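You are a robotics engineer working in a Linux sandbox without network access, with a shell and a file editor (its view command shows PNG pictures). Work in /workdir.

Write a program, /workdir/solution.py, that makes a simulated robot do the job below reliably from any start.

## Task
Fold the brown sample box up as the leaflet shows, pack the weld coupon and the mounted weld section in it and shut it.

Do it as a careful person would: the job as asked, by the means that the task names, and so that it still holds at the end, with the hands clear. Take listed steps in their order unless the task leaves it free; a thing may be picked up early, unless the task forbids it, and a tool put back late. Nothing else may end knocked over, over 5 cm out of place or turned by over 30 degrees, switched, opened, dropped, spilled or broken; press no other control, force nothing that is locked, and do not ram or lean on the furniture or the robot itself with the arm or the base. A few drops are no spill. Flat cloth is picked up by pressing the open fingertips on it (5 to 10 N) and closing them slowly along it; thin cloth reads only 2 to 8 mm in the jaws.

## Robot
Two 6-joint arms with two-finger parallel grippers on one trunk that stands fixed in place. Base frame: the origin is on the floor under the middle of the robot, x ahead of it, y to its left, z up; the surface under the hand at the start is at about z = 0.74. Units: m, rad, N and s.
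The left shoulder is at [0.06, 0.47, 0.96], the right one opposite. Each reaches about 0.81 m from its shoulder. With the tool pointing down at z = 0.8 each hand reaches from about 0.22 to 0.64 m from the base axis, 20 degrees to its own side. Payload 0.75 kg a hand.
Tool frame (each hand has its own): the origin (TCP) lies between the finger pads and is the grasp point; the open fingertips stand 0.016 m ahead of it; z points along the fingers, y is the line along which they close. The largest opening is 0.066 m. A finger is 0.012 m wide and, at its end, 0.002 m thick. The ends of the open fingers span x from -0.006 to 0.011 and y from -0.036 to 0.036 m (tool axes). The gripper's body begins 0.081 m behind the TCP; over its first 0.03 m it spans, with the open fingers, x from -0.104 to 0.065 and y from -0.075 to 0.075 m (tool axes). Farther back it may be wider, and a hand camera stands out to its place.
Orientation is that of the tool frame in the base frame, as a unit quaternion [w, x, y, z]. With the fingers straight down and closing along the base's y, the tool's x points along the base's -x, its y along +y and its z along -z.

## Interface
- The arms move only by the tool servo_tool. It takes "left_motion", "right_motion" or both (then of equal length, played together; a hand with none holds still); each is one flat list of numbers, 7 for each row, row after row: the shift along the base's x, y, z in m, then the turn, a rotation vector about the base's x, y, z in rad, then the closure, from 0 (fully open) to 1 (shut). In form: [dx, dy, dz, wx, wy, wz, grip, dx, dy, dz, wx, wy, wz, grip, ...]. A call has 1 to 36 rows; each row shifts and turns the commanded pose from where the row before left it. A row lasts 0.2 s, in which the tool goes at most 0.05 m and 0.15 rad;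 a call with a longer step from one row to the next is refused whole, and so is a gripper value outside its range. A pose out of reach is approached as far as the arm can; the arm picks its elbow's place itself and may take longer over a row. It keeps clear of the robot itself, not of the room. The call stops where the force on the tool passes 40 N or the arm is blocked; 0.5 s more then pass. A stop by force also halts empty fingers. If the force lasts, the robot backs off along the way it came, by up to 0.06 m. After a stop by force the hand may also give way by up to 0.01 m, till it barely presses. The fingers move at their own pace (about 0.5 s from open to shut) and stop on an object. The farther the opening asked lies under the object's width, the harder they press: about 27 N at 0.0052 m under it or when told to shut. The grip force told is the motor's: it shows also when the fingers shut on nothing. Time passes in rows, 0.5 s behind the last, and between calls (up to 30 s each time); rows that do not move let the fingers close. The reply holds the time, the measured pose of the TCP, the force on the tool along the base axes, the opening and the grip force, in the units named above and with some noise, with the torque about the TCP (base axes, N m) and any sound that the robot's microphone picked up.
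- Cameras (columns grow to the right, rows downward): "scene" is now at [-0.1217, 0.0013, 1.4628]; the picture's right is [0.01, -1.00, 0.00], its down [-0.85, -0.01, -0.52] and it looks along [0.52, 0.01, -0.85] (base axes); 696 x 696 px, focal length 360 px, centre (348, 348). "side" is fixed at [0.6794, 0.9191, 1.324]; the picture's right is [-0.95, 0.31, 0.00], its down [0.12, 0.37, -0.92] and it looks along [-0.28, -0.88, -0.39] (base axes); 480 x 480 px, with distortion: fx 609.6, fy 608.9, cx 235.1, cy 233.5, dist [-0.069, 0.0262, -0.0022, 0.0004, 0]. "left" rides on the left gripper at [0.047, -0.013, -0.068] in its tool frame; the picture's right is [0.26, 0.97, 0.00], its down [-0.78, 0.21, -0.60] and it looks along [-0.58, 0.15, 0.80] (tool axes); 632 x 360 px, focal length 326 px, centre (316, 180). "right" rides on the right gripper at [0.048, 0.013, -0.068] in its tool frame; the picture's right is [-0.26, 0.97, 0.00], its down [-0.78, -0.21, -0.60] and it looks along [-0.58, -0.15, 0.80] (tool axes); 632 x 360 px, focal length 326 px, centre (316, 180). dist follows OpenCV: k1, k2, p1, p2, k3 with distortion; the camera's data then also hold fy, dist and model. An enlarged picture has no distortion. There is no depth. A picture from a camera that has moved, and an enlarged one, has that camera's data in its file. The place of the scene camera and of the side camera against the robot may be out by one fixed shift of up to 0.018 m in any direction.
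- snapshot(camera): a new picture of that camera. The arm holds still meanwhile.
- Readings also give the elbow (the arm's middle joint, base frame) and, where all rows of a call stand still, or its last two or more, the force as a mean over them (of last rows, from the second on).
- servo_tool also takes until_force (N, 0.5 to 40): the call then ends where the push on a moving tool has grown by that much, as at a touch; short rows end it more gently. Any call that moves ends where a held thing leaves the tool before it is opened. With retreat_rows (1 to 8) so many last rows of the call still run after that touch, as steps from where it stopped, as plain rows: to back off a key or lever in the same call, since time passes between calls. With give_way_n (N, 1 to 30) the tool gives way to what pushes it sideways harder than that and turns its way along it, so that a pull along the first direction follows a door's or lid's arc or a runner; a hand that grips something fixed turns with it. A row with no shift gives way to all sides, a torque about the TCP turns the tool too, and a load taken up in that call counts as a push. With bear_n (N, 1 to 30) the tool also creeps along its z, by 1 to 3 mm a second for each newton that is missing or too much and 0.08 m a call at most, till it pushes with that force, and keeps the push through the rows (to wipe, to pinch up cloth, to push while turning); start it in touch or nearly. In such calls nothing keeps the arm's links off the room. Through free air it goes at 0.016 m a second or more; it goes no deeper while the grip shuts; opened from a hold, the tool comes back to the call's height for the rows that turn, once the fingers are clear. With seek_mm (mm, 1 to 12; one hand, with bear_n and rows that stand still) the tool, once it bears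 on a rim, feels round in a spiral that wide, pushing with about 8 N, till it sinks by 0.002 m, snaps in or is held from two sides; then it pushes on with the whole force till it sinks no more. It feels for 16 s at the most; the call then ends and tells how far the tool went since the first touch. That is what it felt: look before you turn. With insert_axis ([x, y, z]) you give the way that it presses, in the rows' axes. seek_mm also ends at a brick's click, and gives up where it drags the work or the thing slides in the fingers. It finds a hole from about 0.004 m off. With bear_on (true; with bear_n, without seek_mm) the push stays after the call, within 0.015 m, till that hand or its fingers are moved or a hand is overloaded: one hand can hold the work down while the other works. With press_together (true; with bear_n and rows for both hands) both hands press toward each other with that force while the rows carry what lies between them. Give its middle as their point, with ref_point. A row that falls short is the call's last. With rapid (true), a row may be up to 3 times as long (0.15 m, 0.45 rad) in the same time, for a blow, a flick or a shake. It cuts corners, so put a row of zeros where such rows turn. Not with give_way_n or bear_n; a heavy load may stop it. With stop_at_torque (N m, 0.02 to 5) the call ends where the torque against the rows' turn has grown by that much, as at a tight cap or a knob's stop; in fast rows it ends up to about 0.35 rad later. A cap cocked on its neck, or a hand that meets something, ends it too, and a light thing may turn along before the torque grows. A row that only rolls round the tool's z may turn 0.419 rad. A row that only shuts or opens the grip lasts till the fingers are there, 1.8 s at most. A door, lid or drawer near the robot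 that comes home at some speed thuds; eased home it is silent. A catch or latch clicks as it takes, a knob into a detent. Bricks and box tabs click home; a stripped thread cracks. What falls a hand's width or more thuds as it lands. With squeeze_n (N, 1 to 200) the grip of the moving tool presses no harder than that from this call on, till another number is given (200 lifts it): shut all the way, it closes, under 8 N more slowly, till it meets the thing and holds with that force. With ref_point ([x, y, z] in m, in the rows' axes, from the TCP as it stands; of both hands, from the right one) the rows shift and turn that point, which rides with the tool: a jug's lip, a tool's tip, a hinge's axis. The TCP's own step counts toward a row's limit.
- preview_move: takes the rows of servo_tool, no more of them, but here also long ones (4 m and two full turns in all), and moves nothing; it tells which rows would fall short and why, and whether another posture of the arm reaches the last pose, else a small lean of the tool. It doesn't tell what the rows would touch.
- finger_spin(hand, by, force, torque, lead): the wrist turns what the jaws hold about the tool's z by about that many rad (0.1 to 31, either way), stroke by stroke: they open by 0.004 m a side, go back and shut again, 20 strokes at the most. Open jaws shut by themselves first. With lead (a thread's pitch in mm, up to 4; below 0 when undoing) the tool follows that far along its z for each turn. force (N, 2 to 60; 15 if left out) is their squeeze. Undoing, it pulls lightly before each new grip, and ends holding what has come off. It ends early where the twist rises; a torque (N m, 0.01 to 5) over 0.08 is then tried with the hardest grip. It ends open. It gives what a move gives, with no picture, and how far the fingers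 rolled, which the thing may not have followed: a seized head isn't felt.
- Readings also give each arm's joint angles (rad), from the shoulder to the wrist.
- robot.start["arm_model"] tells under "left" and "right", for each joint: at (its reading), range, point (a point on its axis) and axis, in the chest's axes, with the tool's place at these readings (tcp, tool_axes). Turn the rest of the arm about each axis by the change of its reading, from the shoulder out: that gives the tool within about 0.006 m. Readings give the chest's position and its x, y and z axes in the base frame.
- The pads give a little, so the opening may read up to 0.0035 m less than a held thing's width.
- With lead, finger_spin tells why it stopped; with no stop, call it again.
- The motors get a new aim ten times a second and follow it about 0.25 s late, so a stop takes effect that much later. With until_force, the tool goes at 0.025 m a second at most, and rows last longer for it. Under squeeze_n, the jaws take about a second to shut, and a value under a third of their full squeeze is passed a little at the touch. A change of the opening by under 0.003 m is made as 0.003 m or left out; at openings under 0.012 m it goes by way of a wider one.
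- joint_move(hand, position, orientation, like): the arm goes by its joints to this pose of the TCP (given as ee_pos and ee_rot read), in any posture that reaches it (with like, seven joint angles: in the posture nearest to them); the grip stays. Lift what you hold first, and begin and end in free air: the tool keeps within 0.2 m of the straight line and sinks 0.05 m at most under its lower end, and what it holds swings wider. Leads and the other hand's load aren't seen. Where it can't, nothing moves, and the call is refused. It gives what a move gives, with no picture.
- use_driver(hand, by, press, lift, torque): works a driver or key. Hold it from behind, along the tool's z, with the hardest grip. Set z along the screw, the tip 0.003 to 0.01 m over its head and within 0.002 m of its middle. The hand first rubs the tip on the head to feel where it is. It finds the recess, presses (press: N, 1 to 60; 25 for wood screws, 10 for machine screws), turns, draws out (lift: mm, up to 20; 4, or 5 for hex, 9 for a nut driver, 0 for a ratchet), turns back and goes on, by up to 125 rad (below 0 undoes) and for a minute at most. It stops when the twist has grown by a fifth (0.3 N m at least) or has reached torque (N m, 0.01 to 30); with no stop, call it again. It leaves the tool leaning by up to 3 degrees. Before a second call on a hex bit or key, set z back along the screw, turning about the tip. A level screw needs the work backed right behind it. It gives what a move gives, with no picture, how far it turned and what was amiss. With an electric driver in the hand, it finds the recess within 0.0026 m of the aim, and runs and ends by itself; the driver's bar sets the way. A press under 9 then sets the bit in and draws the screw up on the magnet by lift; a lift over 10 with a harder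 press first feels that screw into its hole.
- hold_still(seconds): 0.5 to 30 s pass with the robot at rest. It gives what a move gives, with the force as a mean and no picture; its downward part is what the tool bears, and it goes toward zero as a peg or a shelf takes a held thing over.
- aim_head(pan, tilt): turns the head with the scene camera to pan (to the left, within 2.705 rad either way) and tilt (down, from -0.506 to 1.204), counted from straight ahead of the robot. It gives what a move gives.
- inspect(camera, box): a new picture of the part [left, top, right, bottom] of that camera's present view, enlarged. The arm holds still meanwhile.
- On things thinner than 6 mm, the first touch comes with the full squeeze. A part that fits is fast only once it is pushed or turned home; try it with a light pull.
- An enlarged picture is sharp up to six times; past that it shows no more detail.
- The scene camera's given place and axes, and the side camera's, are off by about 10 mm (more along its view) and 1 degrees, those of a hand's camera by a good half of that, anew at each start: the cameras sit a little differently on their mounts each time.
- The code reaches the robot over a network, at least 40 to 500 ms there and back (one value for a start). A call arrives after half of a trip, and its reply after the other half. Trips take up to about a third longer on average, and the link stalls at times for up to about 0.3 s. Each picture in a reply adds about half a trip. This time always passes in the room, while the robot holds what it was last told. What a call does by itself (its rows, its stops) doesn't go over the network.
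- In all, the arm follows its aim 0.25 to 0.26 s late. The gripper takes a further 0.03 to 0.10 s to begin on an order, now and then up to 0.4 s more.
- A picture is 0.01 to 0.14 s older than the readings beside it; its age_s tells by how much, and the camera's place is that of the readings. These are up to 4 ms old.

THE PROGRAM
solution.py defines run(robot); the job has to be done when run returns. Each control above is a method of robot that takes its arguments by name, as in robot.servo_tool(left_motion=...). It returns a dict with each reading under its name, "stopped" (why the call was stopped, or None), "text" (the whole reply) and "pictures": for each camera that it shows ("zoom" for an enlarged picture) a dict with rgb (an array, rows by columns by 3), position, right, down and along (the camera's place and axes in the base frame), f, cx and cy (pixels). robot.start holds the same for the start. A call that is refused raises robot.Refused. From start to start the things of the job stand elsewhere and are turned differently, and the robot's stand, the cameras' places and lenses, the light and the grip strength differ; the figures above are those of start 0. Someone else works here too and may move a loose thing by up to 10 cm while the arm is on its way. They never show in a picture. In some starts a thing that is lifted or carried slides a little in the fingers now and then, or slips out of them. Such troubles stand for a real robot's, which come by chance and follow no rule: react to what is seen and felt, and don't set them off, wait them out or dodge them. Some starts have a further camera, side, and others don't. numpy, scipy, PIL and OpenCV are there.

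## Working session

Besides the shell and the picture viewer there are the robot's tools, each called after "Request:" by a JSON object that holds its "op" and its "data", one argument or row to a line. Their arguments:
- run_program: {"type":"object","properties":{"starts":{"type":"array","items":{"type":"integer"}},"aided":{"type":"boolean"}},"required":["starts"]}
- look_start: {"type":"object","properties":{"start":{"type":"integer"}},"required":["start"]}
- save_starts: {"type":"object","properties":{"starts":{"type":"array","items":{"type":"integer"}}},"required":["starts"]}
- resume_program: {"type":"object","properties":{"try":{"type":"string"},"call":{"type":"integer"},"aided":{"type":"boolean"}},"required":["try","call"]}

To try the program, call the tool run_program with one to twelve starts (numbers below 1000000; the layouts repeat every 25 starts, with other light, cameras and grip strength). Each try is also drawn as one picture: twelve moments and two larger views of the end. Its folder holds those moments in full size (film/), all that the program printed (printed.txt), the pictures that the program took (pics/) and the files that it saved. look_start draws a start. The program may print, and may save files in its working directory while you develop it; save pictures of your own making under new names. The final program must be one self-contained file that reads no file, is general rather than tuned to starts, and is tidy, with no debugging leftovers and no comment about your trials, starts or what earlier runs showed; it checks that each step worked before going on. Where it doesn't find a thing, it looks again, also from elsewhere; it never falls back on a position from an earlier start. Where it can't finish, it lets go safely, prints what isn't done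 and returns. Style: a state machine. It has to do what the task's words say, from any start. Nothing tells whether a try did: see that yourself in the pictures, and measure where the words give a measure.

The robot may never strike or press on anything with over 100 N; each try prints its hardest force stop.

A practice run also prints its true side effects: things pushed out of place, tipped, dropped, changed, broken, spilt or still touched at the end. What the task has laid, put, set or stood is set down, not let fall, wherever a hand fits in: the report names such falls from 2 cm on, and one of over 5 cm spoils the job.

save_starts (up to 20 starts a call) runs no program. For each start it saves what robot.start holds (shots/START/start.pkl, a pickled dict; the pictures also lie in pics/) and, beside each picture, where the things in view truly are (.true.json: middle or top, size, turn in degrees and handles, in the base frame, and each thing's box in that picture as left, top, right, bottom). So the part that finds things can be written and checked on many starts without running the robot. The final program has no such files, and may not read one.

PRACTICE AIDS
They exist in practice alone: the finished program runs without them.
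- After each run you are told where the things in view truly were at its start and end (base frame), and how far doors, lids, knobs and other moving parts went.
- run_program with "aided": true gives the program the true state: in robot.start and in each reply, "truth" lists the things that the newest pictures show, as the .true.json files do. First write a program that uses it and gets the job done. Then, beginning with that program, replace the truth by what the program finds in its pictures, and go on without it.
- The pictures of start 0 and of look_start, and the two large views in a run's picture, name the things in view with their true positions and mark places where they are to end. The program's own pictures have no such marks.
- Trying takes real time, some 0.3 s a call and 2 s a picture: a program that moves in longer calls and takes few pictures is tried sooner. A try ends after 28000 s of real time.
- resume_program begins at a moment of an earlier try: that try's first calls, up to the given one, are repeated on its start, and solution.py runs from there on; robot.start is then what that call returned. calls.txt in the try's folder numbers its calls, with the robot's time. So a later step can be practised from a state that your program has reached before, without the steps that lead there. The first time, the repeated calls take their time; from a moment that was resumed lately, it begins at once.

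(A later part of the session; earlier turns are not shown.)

Request:
{"op": "run_program", "data": {
  "starts": [104,108,112,113,116,118,119,121],
  "aided": true
}}

```text
start 104: the program ran to its end; ended at 1603 s after 740 calls; force stops 0; side effects: none; picture: runs/058_start104/film.png
truly, at the start (base frame, m): brown sample box middle [0.473, 0.011, 0.741], turned 171.0 degrees; weld coupon middle [0.34, 0.258, 0.749], turned 82.0 degrees; brown sample box inside top [0.473, 0.009, 0.743], turned 171.0 degrees; mounted weld section middle [0.484, 0.262, 0.749], turned 166.0 degrees; brown sample box right back ear middle [0.343, -0.075, 0.741], turned to 0.0 degrees (shut 90.0, open 0.0); brown sample box right lid wing middle [0.336, -0.18, 0.741], turned to 0.0 degrees (shut 90.0, open 0.0); brown sample box right side middle [0.359, 0.029, 0.741], turned to 0.0 degrees (shut 90.0, open 0.0); brown sample box back wall middle [0.457, -0.094, 0.741], turned to -0.0 degrees (shut 90.0, open 0.0); brown sample box inner wall middle [0.498, 0.169, 0.741], turned to 0.0 degrees (shut 90.0, open 0.0); brown sample box right front ear middle [0.376, 0.135, 0.741], turned to -0.0 degrees (shut 90.0, open 0.0); brown sample box lid middle [0.441, -0.193, 0.741], turned to 0.0 degrees (shut 90.0, open 0.0); brown sample box wall top middle [0.494, 0.142, 0.741], turned to -0.0 degrees (shut 90.0, open 0.0); brown sample box front wall middle [0.49, 0.115, 0.741], turned to -0.0 degrees (shut 90.0, open 0.0); brown sample box lid flap middle [0.426, -0.288, 0.741], turned to 0.0 degrees (shut 90.0, open 0.0); brown sample box left back ear middle [0.571, -0.111, 0.741], turned to 0.0 degrees (shut 90.0, open 0.0); brown sample box left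 lid wing middle [0.545, -0.213, 0.741], turned to 0.0 degrees (shut 90.0, open 0.0)
truly, at the end (base frame, m): brown sample box middle [0.433, 0.005, 0.741], turned 20.0 degrees; weld coupon middle [0.446, 0.046, 0.752], turned -159.0 degrees; brown sample box inside top [0.432, 0.007, 0.743], turned 20.0 degrees; mounted weld section middle [0.383, 0.019, 0.752], turned 98.0 degrees; brown sample box left front ear middle [0.401, -0.09, 0.765], turned to 89.6 degrees (shut 90.0, open 0.0)
truly, parts that move: brown sample box right back ear turns from 90 (shut) to 0 (open) degrees: 0 at the start, -65.7 to 145.2 on the way, 89.4 at the end; brown sample box right lid wing turns from 90 (shut) to 0 (open) degrees: 0 at the start, 0 to 165.4 on the way, 94 at the end; brown sample box right side turns from 90 (shut) to 0 (open) degrees: 0 at the start, 0 to 157 on the way, 89.8 at the end; brown sample box back wall turns from 90 (shut) to 0 (open) degrees: -0 at the start, -2.5 to 90.5 on the way, 87.5 at the end; brown sample box inner wall turns from 90 (shut) to 0 (open) degrees: 0 at the start, 0 to 109.7 on the way, 84.6 at the end; brown sample box right front ear turns from 90 (shut) to 0 (open) degrees: -0 at the start, -65.8 to 153.4 on the way, 89.6 at the end; brown sample box lid turns from 90 (shut) to 0 (open) degrees: 0 at the start, 0 to 94.3 on the way, 94.3 at the end; brown sample box wall top turns from 90 (shut) to 0 (open) degrees: -0 at the start, -0 to 98.4 on the way, 94.5 at the end

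start 108: the program ran to its end; ended at 1780 s after 788 calls; force stops 0; side effects: none; picture: runs/058_start108/film.png
truly, at the start (base frame, m): brown sample box middle [0.403, -0.025, 0.741], turned -159.0 degrees; weld coupon middle [0.388, 0.246, 0.749], turned 166.0 degrees; brown sample box inside top [0.404, -0.027, 0.743], turned -159.0 degrees; mounted weld section middle [0.532, 0.207, 0.749], turned -122.0 degrees; brown sample box right back ear middle [0.334, -0.166, 0.741], turned to 0.0 degrees (shut 90.0, open 0.0); brown sample box right side middle [0.295, -0.068, 0.741], turned to 0.0 degrees (shut 90.0, open 0.0); brown sample box back wall middle [0.442, -0.124, 0.741], turned to -0.0 degrees (shut 90.0, open 0.0); brown sample box right lid wing middle [0.381, -0.259, 0.741], turned to 0.0 degrees (shut 90.0, open 0.0); brown sample box right front ear middle [0.256, 0.032, 0.741], turned to -0.0 degrees (shut 90.0, open 0.0); brown sample box lid middle [0.478, -0.218, 0.741], turned to 0.0 degrees (shut 90.0, open 0.0); brown sample box front wall middle [0.364, 0.073, 0.741], turned to -0.0 degrees (shut 90.0, open 0.0); brown sample box inner wall middle [0.345, 0.124, 0.741], turned to 0.0 degrees (shut 90.0, open 0.0); brown sample box left back ear middle [0.549, -0.081, 0.741], turned to 0.0 degrees (shut 90.0, open 0.0); brown sample box wall top middle [0.354, 0.098, 0.741], turned to -0.0 degrees (shut 90.0, open 0.0); brown sample box left side middle [0.511, 0.017, 0.741], turned to 0.0 degrees (shut 90.0, open 0.0); brown sample box left front ear middle [0.471, 0.117, 0.741], turned to -0.0 degrees (shut 90.0, open 0.0)
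truly, at the end (base frame, m): brown sample box middle [0.439, 0.032, 0.741], turned 17.0 degrees; weld coupon middle [0.458, 0.074, 0.752], turned 17.0 degrees; brown sample box inside top [0.439, 0.034, 0.743], turned 17.0 degrees; mounted weld section middle [0.407, -0.001, 0.752], turned 77.0 degrees; brown sample box back wall middle [0.415, 0.111, 0.766], turned to 87.5 degrees (shut 90.0, open 0.0); brown sample box left back ear middle [0.354, 0.087, 0.766], turned to 89.4 degrees (shut 90.0, open 0.0); brown sample box right back ear middle [0.477, 0.126, 0.766], turned to 89.4 degrees (shut 90.0, open 0.0)
truly, parts that move: brown sample box right back ear turns from 90 (shut) to 0 (open) degrees: 0 at the start, -41.4 to 146.9 on the way, 89.4 at the end; brown sample box right side turns from 90 (shut) to 0 (open) degrees: 0 at the start, 0 to 149.9 on the way, 89.6 at the end; brown sample box back wall turns from 90 (shut) to 0 (open) degrees: -0 at the start, -2.5 to 90.5 on the way, 87.5 at the end; brown sample box right lid wing turns from 90 (shut) to 0 (open) degrees: 0 at the start, 0 to 167.2 on the way, 97.4 at the end; brown sample box right front ear turns from 90 (shut) to 0 (open) degrees: -0 at the start, -41.4 to 153.8 on the way, 89.6 at the end; brown sample box lid turns from 90 (shut) to 0 (open) degrees: 0 at the start, 0 to 93.9 on the way, 93.9 at the end; brown sample box front wall turns from 90 (shut) to 0 (open) degrees: -0 at the start, -0 to 90.6 on the way, 89.4 at the end; brown sample box inner wall turns from 90 (shut) to 0 (open) degrees: 0 at the start, 0 to 110 on the way, 86.4 at the end

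start 112: the program ran to its end; ended at 1820 s after 734 calls; force stops 0; side effects: none; picture: runs/058_start112/film.png
truly, at the start (base frame, m): brown sample box middle [0.45, 0.012, 0.741], turned -177.0 degrees; weld coupon middle [0.419, 0.276, 0.749], turned 57.0 degrees; brown sample box inside top [0.45, 0.01, 0.743], turned -177.0 degrees; mounted weld section middle [0.521, 0.313, 0.749], turned -54.0 degrees; brown sample box right side middle [0.334, 0.005, 0.741], turned to 0.0 degrees (shut 90.0, open 0.0); brown sample box right back ear middle [0.341, -0.1, 0.741], turned to 0.0 degrees (shut 90.0, open 0.0); brown sample box right front ear middle [0.328, 0.112, 0.741], turned to -0.0 degrees (shut 90.0, open 0.0); brown sample box inner wall middle [0.44, 0.172, 0.741], turned to 0.0 degrees (shut 90.0, open 0.0); brown sample box wall top middle [0.442, 0.145, 0.741], turned to -0.0 degrees (shut 90.0, open 0.0); brown sample box back wall middle [0.456, -0.094, 0.741], turned to -0.0 degrees (shut 90.0, open 0.0); brown sample box right lid wing middle [0.357, -0.203, 0.741], turned to 0.0 degrees (shut 90.0, open 0.0); brown sample box front wall middle [0.443, 0.118, 0.741], turned to -0.0 degrees (shut 90.0, open 0.0); brown sample box lid middle [0.462, -0.194, 0.741], turned to 0.0 degrees (shut 90.0, open 0.0); brown sample box left front ear middle [0.558, 0.126, 0.741], turned to -0.0 degrees (shut 90.0, open 0.0); brown sample box left side middle [0.565, 0.019, 0.741], turned to 0.0 degrees (shut 90.0, open 0.0); brown sample box left back ear middle [0.571, -0.086, 0.741], turned to 0.0 degrees (shut 90.0, open 0.0)
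truly, at the end (base frame, m): brown sample box middle [0.434, 0.104, 0.741], turned -175.0 degrees; weld coupon middle [0.405, 0.086, 0.752], turned -115.0 degrees; brown sample box inside top [0.435, 0.103, 0.743], turned -175.0 degrees; mounted weld section middle [0.48, 0.129, 0.752], turned 129.0 degrees; brown sample box right front ear middle [0.365, 0.177, 0.766], turned to 89.6 degrees (shut 90.0, open 0.0); brown sample box wall top middle [0.427, 0.182, 0.789], turned to 94.9 degrees (shut 90.0, open 0.0); brown sample box front wall middle [0.427, 0.186, 0.766], turned to 89.4 degrees (shut 90.0, open 0.0); brown sample box inner wall middle [0.427, 0.179, 0.765], turned to 84.3 degrees (shut 90.0, open 0.0); brown sample box lid flap middle [0.428, 0.174, 0.763], turned to 84.8 degrees (shut 90.0, open 0.0); brown sample box left front ear middle [0.489, 0.188, 0.766], turned to 89.6 degrees (shut 90.0, open 0.0); brown sample box right side middle [0.343, 0.096, 0.766], turned to 89.8 degrees (shut 90.0, open 0.0); brown sample box right lid wing middle [0.349, 0.092, 0.768], turned to 93.2 degrees (shut 90.0, open 0.0); brown sample box lid middle [0.435, 0.097, 0.786], turned to 94.9 degrees (shut 90.0, open 0.0)
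truly, parts that move: brown sample box right side turns from 90 (shut) to 0 (open) degrees: 0 at the start, 0 to 150.2 on the way, 89.8 at the end; brown sample box right back ear turns from 90 (shut) to 0 (open) degrees: 0 at the start, -42.5 to 146.9 on the way, 89.4 at the end; brown sample box right front ear turns from 90 (shut) to 0 (open) degrees: -0 at the start, -42.5 to 155.3 on the way, 89.6 at the end; brown sample box inner wall turns from 90 (shut) to 0 (open) degrees: 0 at the start, 0 to 109.5 on the way, 84.3 at the end; brown sample box wall top turns from 90 (shut) to 0 (open) degrees: -0 at the start, -0.1 to 98.7 on the way, 94.9 at the end; brown sample box back wall turns from 90 (shut) to 0 (open) degrees: -0 at the start, -2.6 to 90.5 on the way, 87.6 at the end; brown sample box right lid wing turns from 90 (shut) to 0 (open) degrees: 0 at the start, 0 to 159.5 on the way, 93.2 at the end; brown sample box front wall turns from 90 (shut) to 0 (open) degrees: -0 at the start, -0 to 90.8 on the way, 89.4 at the end

start 113: the program ran to its end; ended at 1617 s after 769 calls; force stops 0; side effects: none; picture: runs/058_start113/film.png
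truly, at the start (base frame, m): brown sample box middle [0.404, -0.006, 0.741], turned -152.0 degrees; weld coupon middle [0.522, 0.282, 0.749], turned -127.0 degrees; brown sample box inside top [0.405, -0.007, 0.743], turned -152.0 degrees; mounted weld section middle [0.389, 0.309, 0.749], turned 140.0 degrees; brown sample box right side middle [0.303, -0.06, 0.741], turned to 0.0 degrees (shut 90.0, open 0.0); brown sample box right back ear middle [0.353, -0.153, 0.741], turned to 0.0 degrees (shut 90.0, open 0.0); brown sample box right front ear middle [0.252, 0.034, 0.741], turned to -0.0 degrees (shut 90.0, open 0.0); brown sample box front wall middle [0.354, 0.088, 0.741], turned to -0.0 degrees (shut 90.0, open 0.0); brown sample box back wall middle [0.454, -0.099, 0.741], turned to -0.0 degrees (shut 90.0, open 0.0); brown sample box wall top middle [0.341, 0.112, 0.741], turned to -0.0 degrees (shut 90.0, open 0.0); brown sample box inner wall middle [0.329, 0.135, 0.741], turned to 0.0 degrees (shut 90.0, open 0.0); brown sample box left side middle [0.506, 0.049, 0.741], turned to 0.0 degrees (shut 90.0, open 0.0); brown sample box left back ear middle [0.556, -0.043, 0.741], turned to 0.0 degrees (shut 90.0, open 0.0); brown sample box left front ear middle [0.455, 0.144, 0.741], turned to -0.0 degrees (shut 90.0, open 0.0); brown sample box right lid wing middle [0.411, -0.24, 0.741], turned to 0.0 degrees (shut 90.0, open 0.0); brown sample box lid middle [0.502, -0.187, 0.741], turned to 0.0 degrees (shut 90.0, open 0.0)
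truly, at the end (base frame, m): brown sample box middle [0.427, 0.102, 0.741], turned -171.0 degrees; weld coupon middle [0.402, 0.086, 0.752], turned 130.0 degrees; brown sample box inside top [0.427, 0.1, 0.743], turned -171.0 degrees; mounted weld section middle [0.465, 0.131, 0.752], turned -31.0 degrees; brown sample box wall top middle [0.414, 0.179, 0.789], turned to 92.8 degrees (shut 90.0, open 0.0); brown sample box right front ear middle [0.353, 0.169, 0.766], turned to 89.6 degrees (shut 90.0, open 0.0); brown sample box front wall middle [0.414, 0.182, 0.766], turned to 89.4 degrees (shut 90.0, open 0.0); brown sample box inner wall middle [0.415, 0.175, 0.766], turned to 86.4 degrees (shut 90.0, open 0.0); brown sample box lid flap middle [0.416, 0.171, 0.764], turned to 84.9 degrees (shut 90.0, open 0.0); brown sample box left front ear middle [0.476, 0.189, 0.766], turned to 89.6 degrees (shut 90.0, open 0.0); brown sample box right side middle [0.337, 0.087, 0.766], turned to 89.6 degrees (shut 90.0, open 0.0); brown sample box right lid wing middle [0.342, 0.083, 0.768], turned to 90.9 degrees (shut 90.0, open 0.0); brown sample box lid middle [0.428, 0.095, 0.786], turned to 94.8 degrees (shut 90.0, open 0.0)
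truly, parts that move: brown sample box right side turns from 90 (shut) to 0 (open) degrees: 0 at the start, 0 to 158.7 on the way, 89.6 at the end; brown sample box right back ear turns from 90 (shut) to 0 (open) degrees: 0 at the start, -71.2 to 142.2 on the way, 89.4 at the end; brown sample box right front ear turns from 90 (shut) to 0 (open) degrees: -0 at the start, -71.2 to 151.5 on the way, 89.6 at the end; brown sample box front wall turns from 90 (shut) to 0 (open) degrees: -0 at the start, -0 to 90.6 on the way, 89.4 at the end; brown sample box back wall turns from 90 (shut) to 0 (open) degrees: -0 at the start, -2.7 to 90.5 on the way, 87.5 at the end; brown sample box wall top turns from 90 (shut) to 0 (open) degrees: -0 at the start, -0 to 98.9 on the way, 92.8 at the end; brown sample box inner wall turns from 90 (shut) to 0 (open) degrees: 0 at the start, 0 to 109.8 on the way, 86.4 at the end; brown sample box left side turns from 90 (shut) to 0 (open) degrees: 0 at the start, 0 to 158.3 on the way, 89.3 at the end

start 116: the program ran to its end; ended at 1748 s after 844 calls; force stops 0; side effects: none; picture: runs/058_start116/film.png
truly, at the start (base frame, m): brown sample box middle [0.466, -0.05, 0.741], turned -162.0 degrees; weld coupon middle [0.49, 0.306, 0.749], turned -148.0 degrees; brown sample box inside top [0.466, -0.051, 0.743], turned -162.0 degrees; mounted weld section middle [0.512, 0.216, 0.749], turned 113.0 degrees; brown sample box inner wall middle [0.416, 0.103, 0.741], turned to 0.0 degrees (shut 90.0, open 0.0); brown sample box wall top middle [0.425, 0.077, 0.741], turned to -0.0 degrees (shut 90.0, open 0.0); brown sample box front wall middle [0.433, 0.051, 0.741], turned to -0.0 degrees (shut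 90.0, open 0.0); brown sample box right front ear middle [0.323, 0.017, 0.741], turned to -0.0 degrees (shut 90.0, open 0.0); brown sample box left front ear middle [0.542, 0.088, 0.741], turned to -0.0 degrees (shut 90.0, open 0.0); brown sample box lid flap middle [0.558, -0.337, 0.741], turned to 0.0 degrees (shut 90.0, open 0.0); brown sample box right lid wing middle [0.43, -0.281, 0.741], turned to 0.0 degrees (shut 90.0, open 0.0)
truly, at the end (base frame, m): brown sample box middle [0.429, 0.034, 0.741], turned 15.0 degrees; weld coupon middle [0.442, 0.062, 0.752], turned -135.0 degrees; brown sample box inside top [0.428, 0.035, 0.743], turned 15.0 degrees; mounted weld section middle [0.39, 0.008, 0.752], turned 128.0 degrees; brown sample box left back ear middle [0.346, 0.093, 0.766], turned to 89.4 degrees (shut 90.0, open 0.0); brown sample box back wall middle [0.408, 0.114, 0.766], turned to 87.6 degrees (shut 90.0, open 0.0); brown sample box right back ear middle [0.471, 0.126, 0.766], turned to 89.4 degrees (shut 90.0, open 0.0)
truly, parts that move: brown sample box inner wall turns from 90 (shut) to 0 (open) degrees: 0 at the start, 0 to 110 on the way, 85.4 at the end; brown sample box wall top turns from 90 (shut) to 0 (open) degrees: -0 at the start, -0.1 to 98.5 on the way, 93.8 at the end; brown sample box front wall turns from 90 (shut) to 0 (open) degrees: -0 at the start, -0 to 90.8 on the way, 89.4 at the end; brown sample box right front ear turns from 90 (shut) to 0 (open) degrees: -0 at the start, -55.9 to 153.3 on the way, 89.6 at the end; brown sample box left front ear turns from 90 (shut) to 0 (open) degrees: -0 at the start, -51.7 to 156.3 on the way, 89.6 at the end; brown sample box lid flap turns from 90 (shut) to 0 (open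) degrees: 0 at the start, 0 to 137.7 on the way, 84.8 at the end; brown sample box right lid wing turns from 90 (shut) to 0 (open) degrees: 0 at the start, 0 to 161 on the way, 93.6 at the end; brown sample box right back ear turns from 90 (shut) to 0 (open) degrees: 0 at the start, -55.9 to 146.3 on the way, 89.4 at the end

start 118: the program ran to its end; ended at 1622 s after 747 calls; force stops 0; side effects: none; picture: runs/058_start118/film.png
truly, at the start (base frame, m): brown sample box middle [0.415, -0.026, 0.741], turned 151.0 degrees; weld coupon middle [0.415, 0.284, 0.749], turned -66.0 degrees; brown sample box inside top [0.414, -0.028, 0.743], turned 151.0 degrees; mounted weld section middle [0.552, 0.219, 0.749], turned -41.0 degrees; brown sample box back wall middle [0.363, -0.118, 0.741], turned to -0.0 degrees (shut 90.0, open 0.0); brown sample box right back ear middle [0.263, -0.061, 0.741], turned to 0.0 degrees (shut 90.0, open 0.0); brown sample box right side middle [0.314, 0.031, 0.741], turned to 0.0 degrees (shut 90.0, open 0.0); brown sample box lid middle [0.314, -0.206, 0.741], turned to -0.0 degrees (shut 90.0, open 0.0); brown sample box right lid wing middle [0.22, -0.157, 0.741], turned to 0.0 degrees (shut 90.0, open 0.0); brown sample box left back ear middle [0.464, -0.175, 0.741], turned to 0.0 degrees (shut 90.0, open 0.0); brown sample box left side middle [0.516, -0.083, 0.741], turned to 0.0 degrees (shut 90.0, open 0.0); brown sample box front wall middle [0.467, 0.066, 0.741], turned to -0.0 degrees (shut 90.0, open 0.0); brown sample box right front ear middle [0.367, 0.124, 0.741], turned to -0.0 degrees (shut 90.0, open 0.0); brown sample box inner wall middle [0.494, 0.113, 0.741], turned to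 -0.0 degrees (shut 90.0, open 0.0); brown sample box wall top middle [0.481, 0.09, 0.741], turned to -0.0 degrees (shut 90.0, open 0.0); brown sample box left lid wing middle [0.404, -0.26, 0.741], turned to 0.0 degrees (shut 90.0, open 0.0)
truly, at the end (base frame, m): brown sample box middle [0.441, 0.075, 0.741], turned 155.0 degrees; weld coupon middle [0.415, 0.067, 0.752], turned -175.0 degrees; brown sample box inside top [0.44, 0.073, 0.743], turned 155.0 degrees; mounted weld section middle [0.492, 0.075, 0.752], turned -39.0 degrees; brown sample box right front ear middle [0.418, 0.172, 0.766], turned to 89.6 degrees (shut 90.0, open 0.0); brown sample box right side middle [0.358, 0.114, 0.766], turned to 89.8 degrees (shut 90.0, open 0.0); brown sample box wall top middle [0.474, 0.146, 0.789], turned to 94.5 degrees (shut 90.0, open 0.0); brown sample box right lid wing middle [0.361, 0.107, 0.768], turned to 91.7 degrees (shut 90.0, open 0.0); brown sample box front wall middle [0.476, 0.149, 0.766], turned to 89.4 degrees (shut 90.0, open 0.0); brown sample box inner wall middle [0.473, 0.143, 0.765], turned to 84.6 degrees (shut 90.0, open 0.0); brown sample box lid flap middle [0.471, 0.138, 0.763], turned to 84.8 degrees (shut 90.0, open 0.0)
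truly, parts that move: brown sample box back wall turns from 90 (shut) to 0 (open) degrees: -0 at the start, -2.6 to 90.5 on the way, 87.5 at the end; brown sample box right back ear turns from 90 (shut) to 0 (open) degrees: 0 at the start, -61.7 to 147.4 on the way, 89.4 at the end; brown sample box right side turns from 90 (shut) to 0 (open) degrees: 0 at the start, 0 to 155.7 on the way, 89.8 at the end; brown sample box lid turns from 90 (shut) to 0 (open) degrees: -0 at the start, -0 to 94.9 on the way, 94.9 at the end; brown sample box right lid wing turns from 90 (shut) to 0 (open) degrees: 0 at the start, 0 to 159.3 on the way, 91.7 at the end; brown sample box left back ear turns from 90 (shut) to 0 (open) degrees: 0 at the start, -70.8 to 147.1 on the way, 89.4 at the end; brown sample box left side turns from 90 (shut) to 0 (open) degrees: 0 at the start, 0 to 158.7 on the way, 89.6 at the end; brown sample box front wall turns from 90 (shut) to 0 (open) degrees: -0 at the start, -1 to 90.7 on the way, 89.4 at the end

start 119: the program ran to its end; ended at 1874 s after 853 calls; force stops 0; side effects: none; picture: runs/058_start119/film.png
truly, at the start (base frame, m): brown sample box middle [0.373, -0.007, 0.741], turned 144.0 degrees; weld coupon middle [0.418, 0.223, 0.749], turned 0.0 degrees; brown sample box inside top [0.372, -0.009, 0.743], turned 144.0 degrees; mounted weld section middle [0.48, 0.296, 0.749], turned 20.0 degrees; brown sample box back wall middle [0.31, -0.092, 0.741], turned to -0.0 degrees (shut 90.0, open 0.0); brown sample box left back ear middle [0.403, -0.161, 0.741], turned to 0.0 degrees (shut 90.0, open 0.0); brown sample box left side middle [0.466, -0.076, 0.741], turned to 0.0 degrees (shut 90.0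, open 0.0); brown sample box right back ear middle [0.218, -0.023, 0.741], turned to 0.0 degrees (shut 90.0, open 0.0); brown sample box lid middle [0.25, -0.173, 0.741], turned to -0.0 degrees (shut 90.0, open 0.0); brown sample box right side middle [0.28, 0.061, 0.741], turned to 0.0 degrees (shut 90.0, open 0.0); brown sample box front wall middle [0.436, 0.078, 0.741], turned to -0.0 degrees (shut 90.0, open 0.0); brown sample box left lid wing middle [0.333, -0.238, 0.741], turned to 0.0 degrees (shut 90.0, open 0.0); brown sample box right lid wing middle [0.164, -0.113, 0.741], turned to 0.0 degrees (shut 90.0, open 0.0); brown sample box left front ear middle [0.53, 0.01, 0.741], turned to -0.0 degrees (shut 90.0, open 0.0); brown sample box wall top middle [0.452, 0.1, 0.741], turned to -0.0 degrees (shut 90.0, open 0.0); brown sample box right front ear middle [0.344, 0.148, 0.741], turned to -0.0 degrees (shut 90.0, open 0.0)
truly, at the end (base frame, m): brown sample box middle [0.389, 0.05, 0.741], turned 21.0 degrees; weld coupon middle [0.359, 0.057, 0.752], turned -129.0 degrees; brown sample box inside top [0.388, 0.052, 0.743], turned 21.0 degrees; mounted weld section middle [0.449, 0.05, 0.752], turned -171.0 degrees; brown sample box back wall middle [0.36, 0.128, 0.766], turned to 87.5 degrees (shut 90.0, open 0.0); brown sample box right back ear middle [0.421, 0.146, 0.765], turned to 89.5 degrees (shut 90.0, open 0.0); brown sample box left back ear middle [0.301, 0.101, 0.765], turned to 89.5 degrees (shut 90.0, open 0.0)
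truly, parts that move: brown sample box back wall turns from 90 (shut) to 0 (open) degrees: -0 at the start, -2.6 to 90.5 on the way, 87.5 at the end; brown sample box left back ear turns from 90 (shut) to 0 (open) degrees: 0 at the start, -71.7 to 147 on the way, 89.5 at the end; brown sample box left side turns from 90 (shut) to 0 (open) degrees: 0 at the start, 0 to 158.7 on the way, 90.7 at the end; brown sample box right back ear turns from 90 (shut) to 0 (open) degrees: 0 at the start, -47.4 to 148 on the way, 89.5 at the end; brown sample box lid turns from 90 (shut) to 0 (open) degrees: -0 at the start, -0 to 93.8 on the way, 93.8 at the end; brown sample box right side turns from 90 (shut) to 0 (open) degrees: 0 at the start, -0.1 to 151.4 on the way, 90.7 at the end; brown sample box front wall turns from 90 (shut) to 0 (open) degrees: -0 at the start, -0 to 90.6 on the way, 89.4 at the end; brown sample box left lid wing turns from 90 (shut) to 0 (open) degrees: 0 at the start, 0 to 160.2 on the way, 94.7 at the end

start 121: the program ran to its end; ended at 1443 s after 666 calls; force stops 0; side effects: none; picture: runs/058_start121/film.png
truly, at the start (base frame, m): brown sample box middle [0.373, -0.007, 0.741], turned -156.0 degrees; weld coupon middle [0.309, 0.227, 0.749], turned 5.0 degrees; brown sample box inside top [0.373, -0.009, 0.743], turned -156.0 degrees; mounted weld section middle [0.432, 0.24, 0.749], turned 84.0 degrees; brown sample box back wall middle [0.415, -0.104, 0.741], turned to -0.0 degrees (shut 90.0, open 0.0); brown sample box right back ear middle [0.31, -0.15, 0.741], turned to 0.0 degrees (shut 90.0, open 0.0); brown sample box right side middle [0.267, -0.054, 0.741], turned to 0.0 degrees (shut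 90.0, open 0.0); brown sample box lid middle [0.456, -0.196, 0.741], turned to 0.0 degrees (shut 90.0, open 0.0); brown sample box right lid wing middle [0.361, -0.241, 0.741], turned to 0.0 degrees (shut 90.0, open 0.0); brown sample box front wall middle [0.33, 0.09, 0.741], turned to -0.0 degrees (shut 90.0, open 0.0); brown sample box inner wall middle [0.308, 0.139, 0.741], turned to 0.0 degrees (shut 90.0, open 0.0); brown sample box right front ear middle [0.223, 0.044, 0.741], turned to -0.0 degrees (shut 90.0, open 0.0); brown sample box left back ear middle [0.521, -0.057, 0.741], turned to 0.0 degrees (shut 90.0, open 0.0); brown sample box left side middle [0.478, 0.04, 0.741], turned to 0.0 degrees (shut 90.0, open 0.0); brown sample box wall top middle [0.319, 0.115, 0.741], turned to -0.0 degrees (shut 90.0, open 0.0); brown sample box left front ear middle [0.435, 0.138, 0.741], turned to -0.0 degrees (shut 90.0, open 0.0)
truly, at the end (base frame, m): brown sample box middle [0.418, 0.077, 0.741], turned 45.0 degrees; weld coupon middle [0.413, 0.119, 0.752], turned -135.0 degrees; brown sample box inside top [0.417, 0.078, 0.743], turned 45.0 degrees; mounted weld section middle [0.387, 0.014, 0.752], turned -52.0 degrees; brown sample box lid flap middle [0.254, 0.241, 0.88], turned to 69.0 degrees (shut 90.0, open 0.0); brown sample box right lid wing middle [0.357, 0.26, 0.826], turned to 92.8 degrees (shut 90.0, open 0.0); brown sample box lid middle [0.289, 0.206, 0.81], turned to 21.8 degrees (shut 90.0, open 0.0); brown sample box left lid wing middle [0.236, 0.139, 0.826], turned to 97.1 degrees (shut 90.0, open 0.0); brown sample box right back ear middle [0.407, 0.18, 0.766], turned to 84.4 degrees (shut 90.0, open 0.0); brown sample box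 back wall middle [0.344, 0.151, 0.75], turned to 20.8 degrees (shut 90.0, open 0.0); brown sample box left back ear middle [0.316, 0.088, 0.766], turned to 86.7 degrees (shut 90.0, open 0.0); brown sample box right side middle [0.483, 0.142, 0.766], turned to 89.2 degrees (shut 90.0, open 0.0)
truly, parts that move: brown sample box back wall turns from 90 (shut) to 0 (open) degrees: -0 at the start, -2.6 to 54.2 on the way, 20.8 at the end; brown sample box right back ear turns from 90 (shut) to 0 (open) degrees: 0 at the start, -27.9 to 146.2 on the way, 84.4 at the end; brown sample box right side turns from 90 (shut) to 0 (open) degrees: 0 at the start, 0 to 146.4 on the way, 89.2 at the end; brown sample box lid turns from 90 (shut) to 0 (open) degrees: 0 at the start, 0 to 57.6 on the way, 21.8 at the end; brown sample box right lid wing turns from 90 (shut) to 0 (open) degrees: 0 at the start, 0 to 159.2 on the way, 92.8 at the end; brown sample box front wall turns from 90 (shut) to 0 (open) degrees: -0 at the start, -0 to 90.6 on the way, 89.5 at the end; brown sample box inner wall turns from 90 (shut) to 0 (open) degrees: 0 at the start, 0 to 109.5 on the way, 98.2 at the end; brown sample box right front ear turns from 90 (shut) to 0 (open) degrees: -0 at the start, -27.9 to 156.1 on the way, 89.6 at the end
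```

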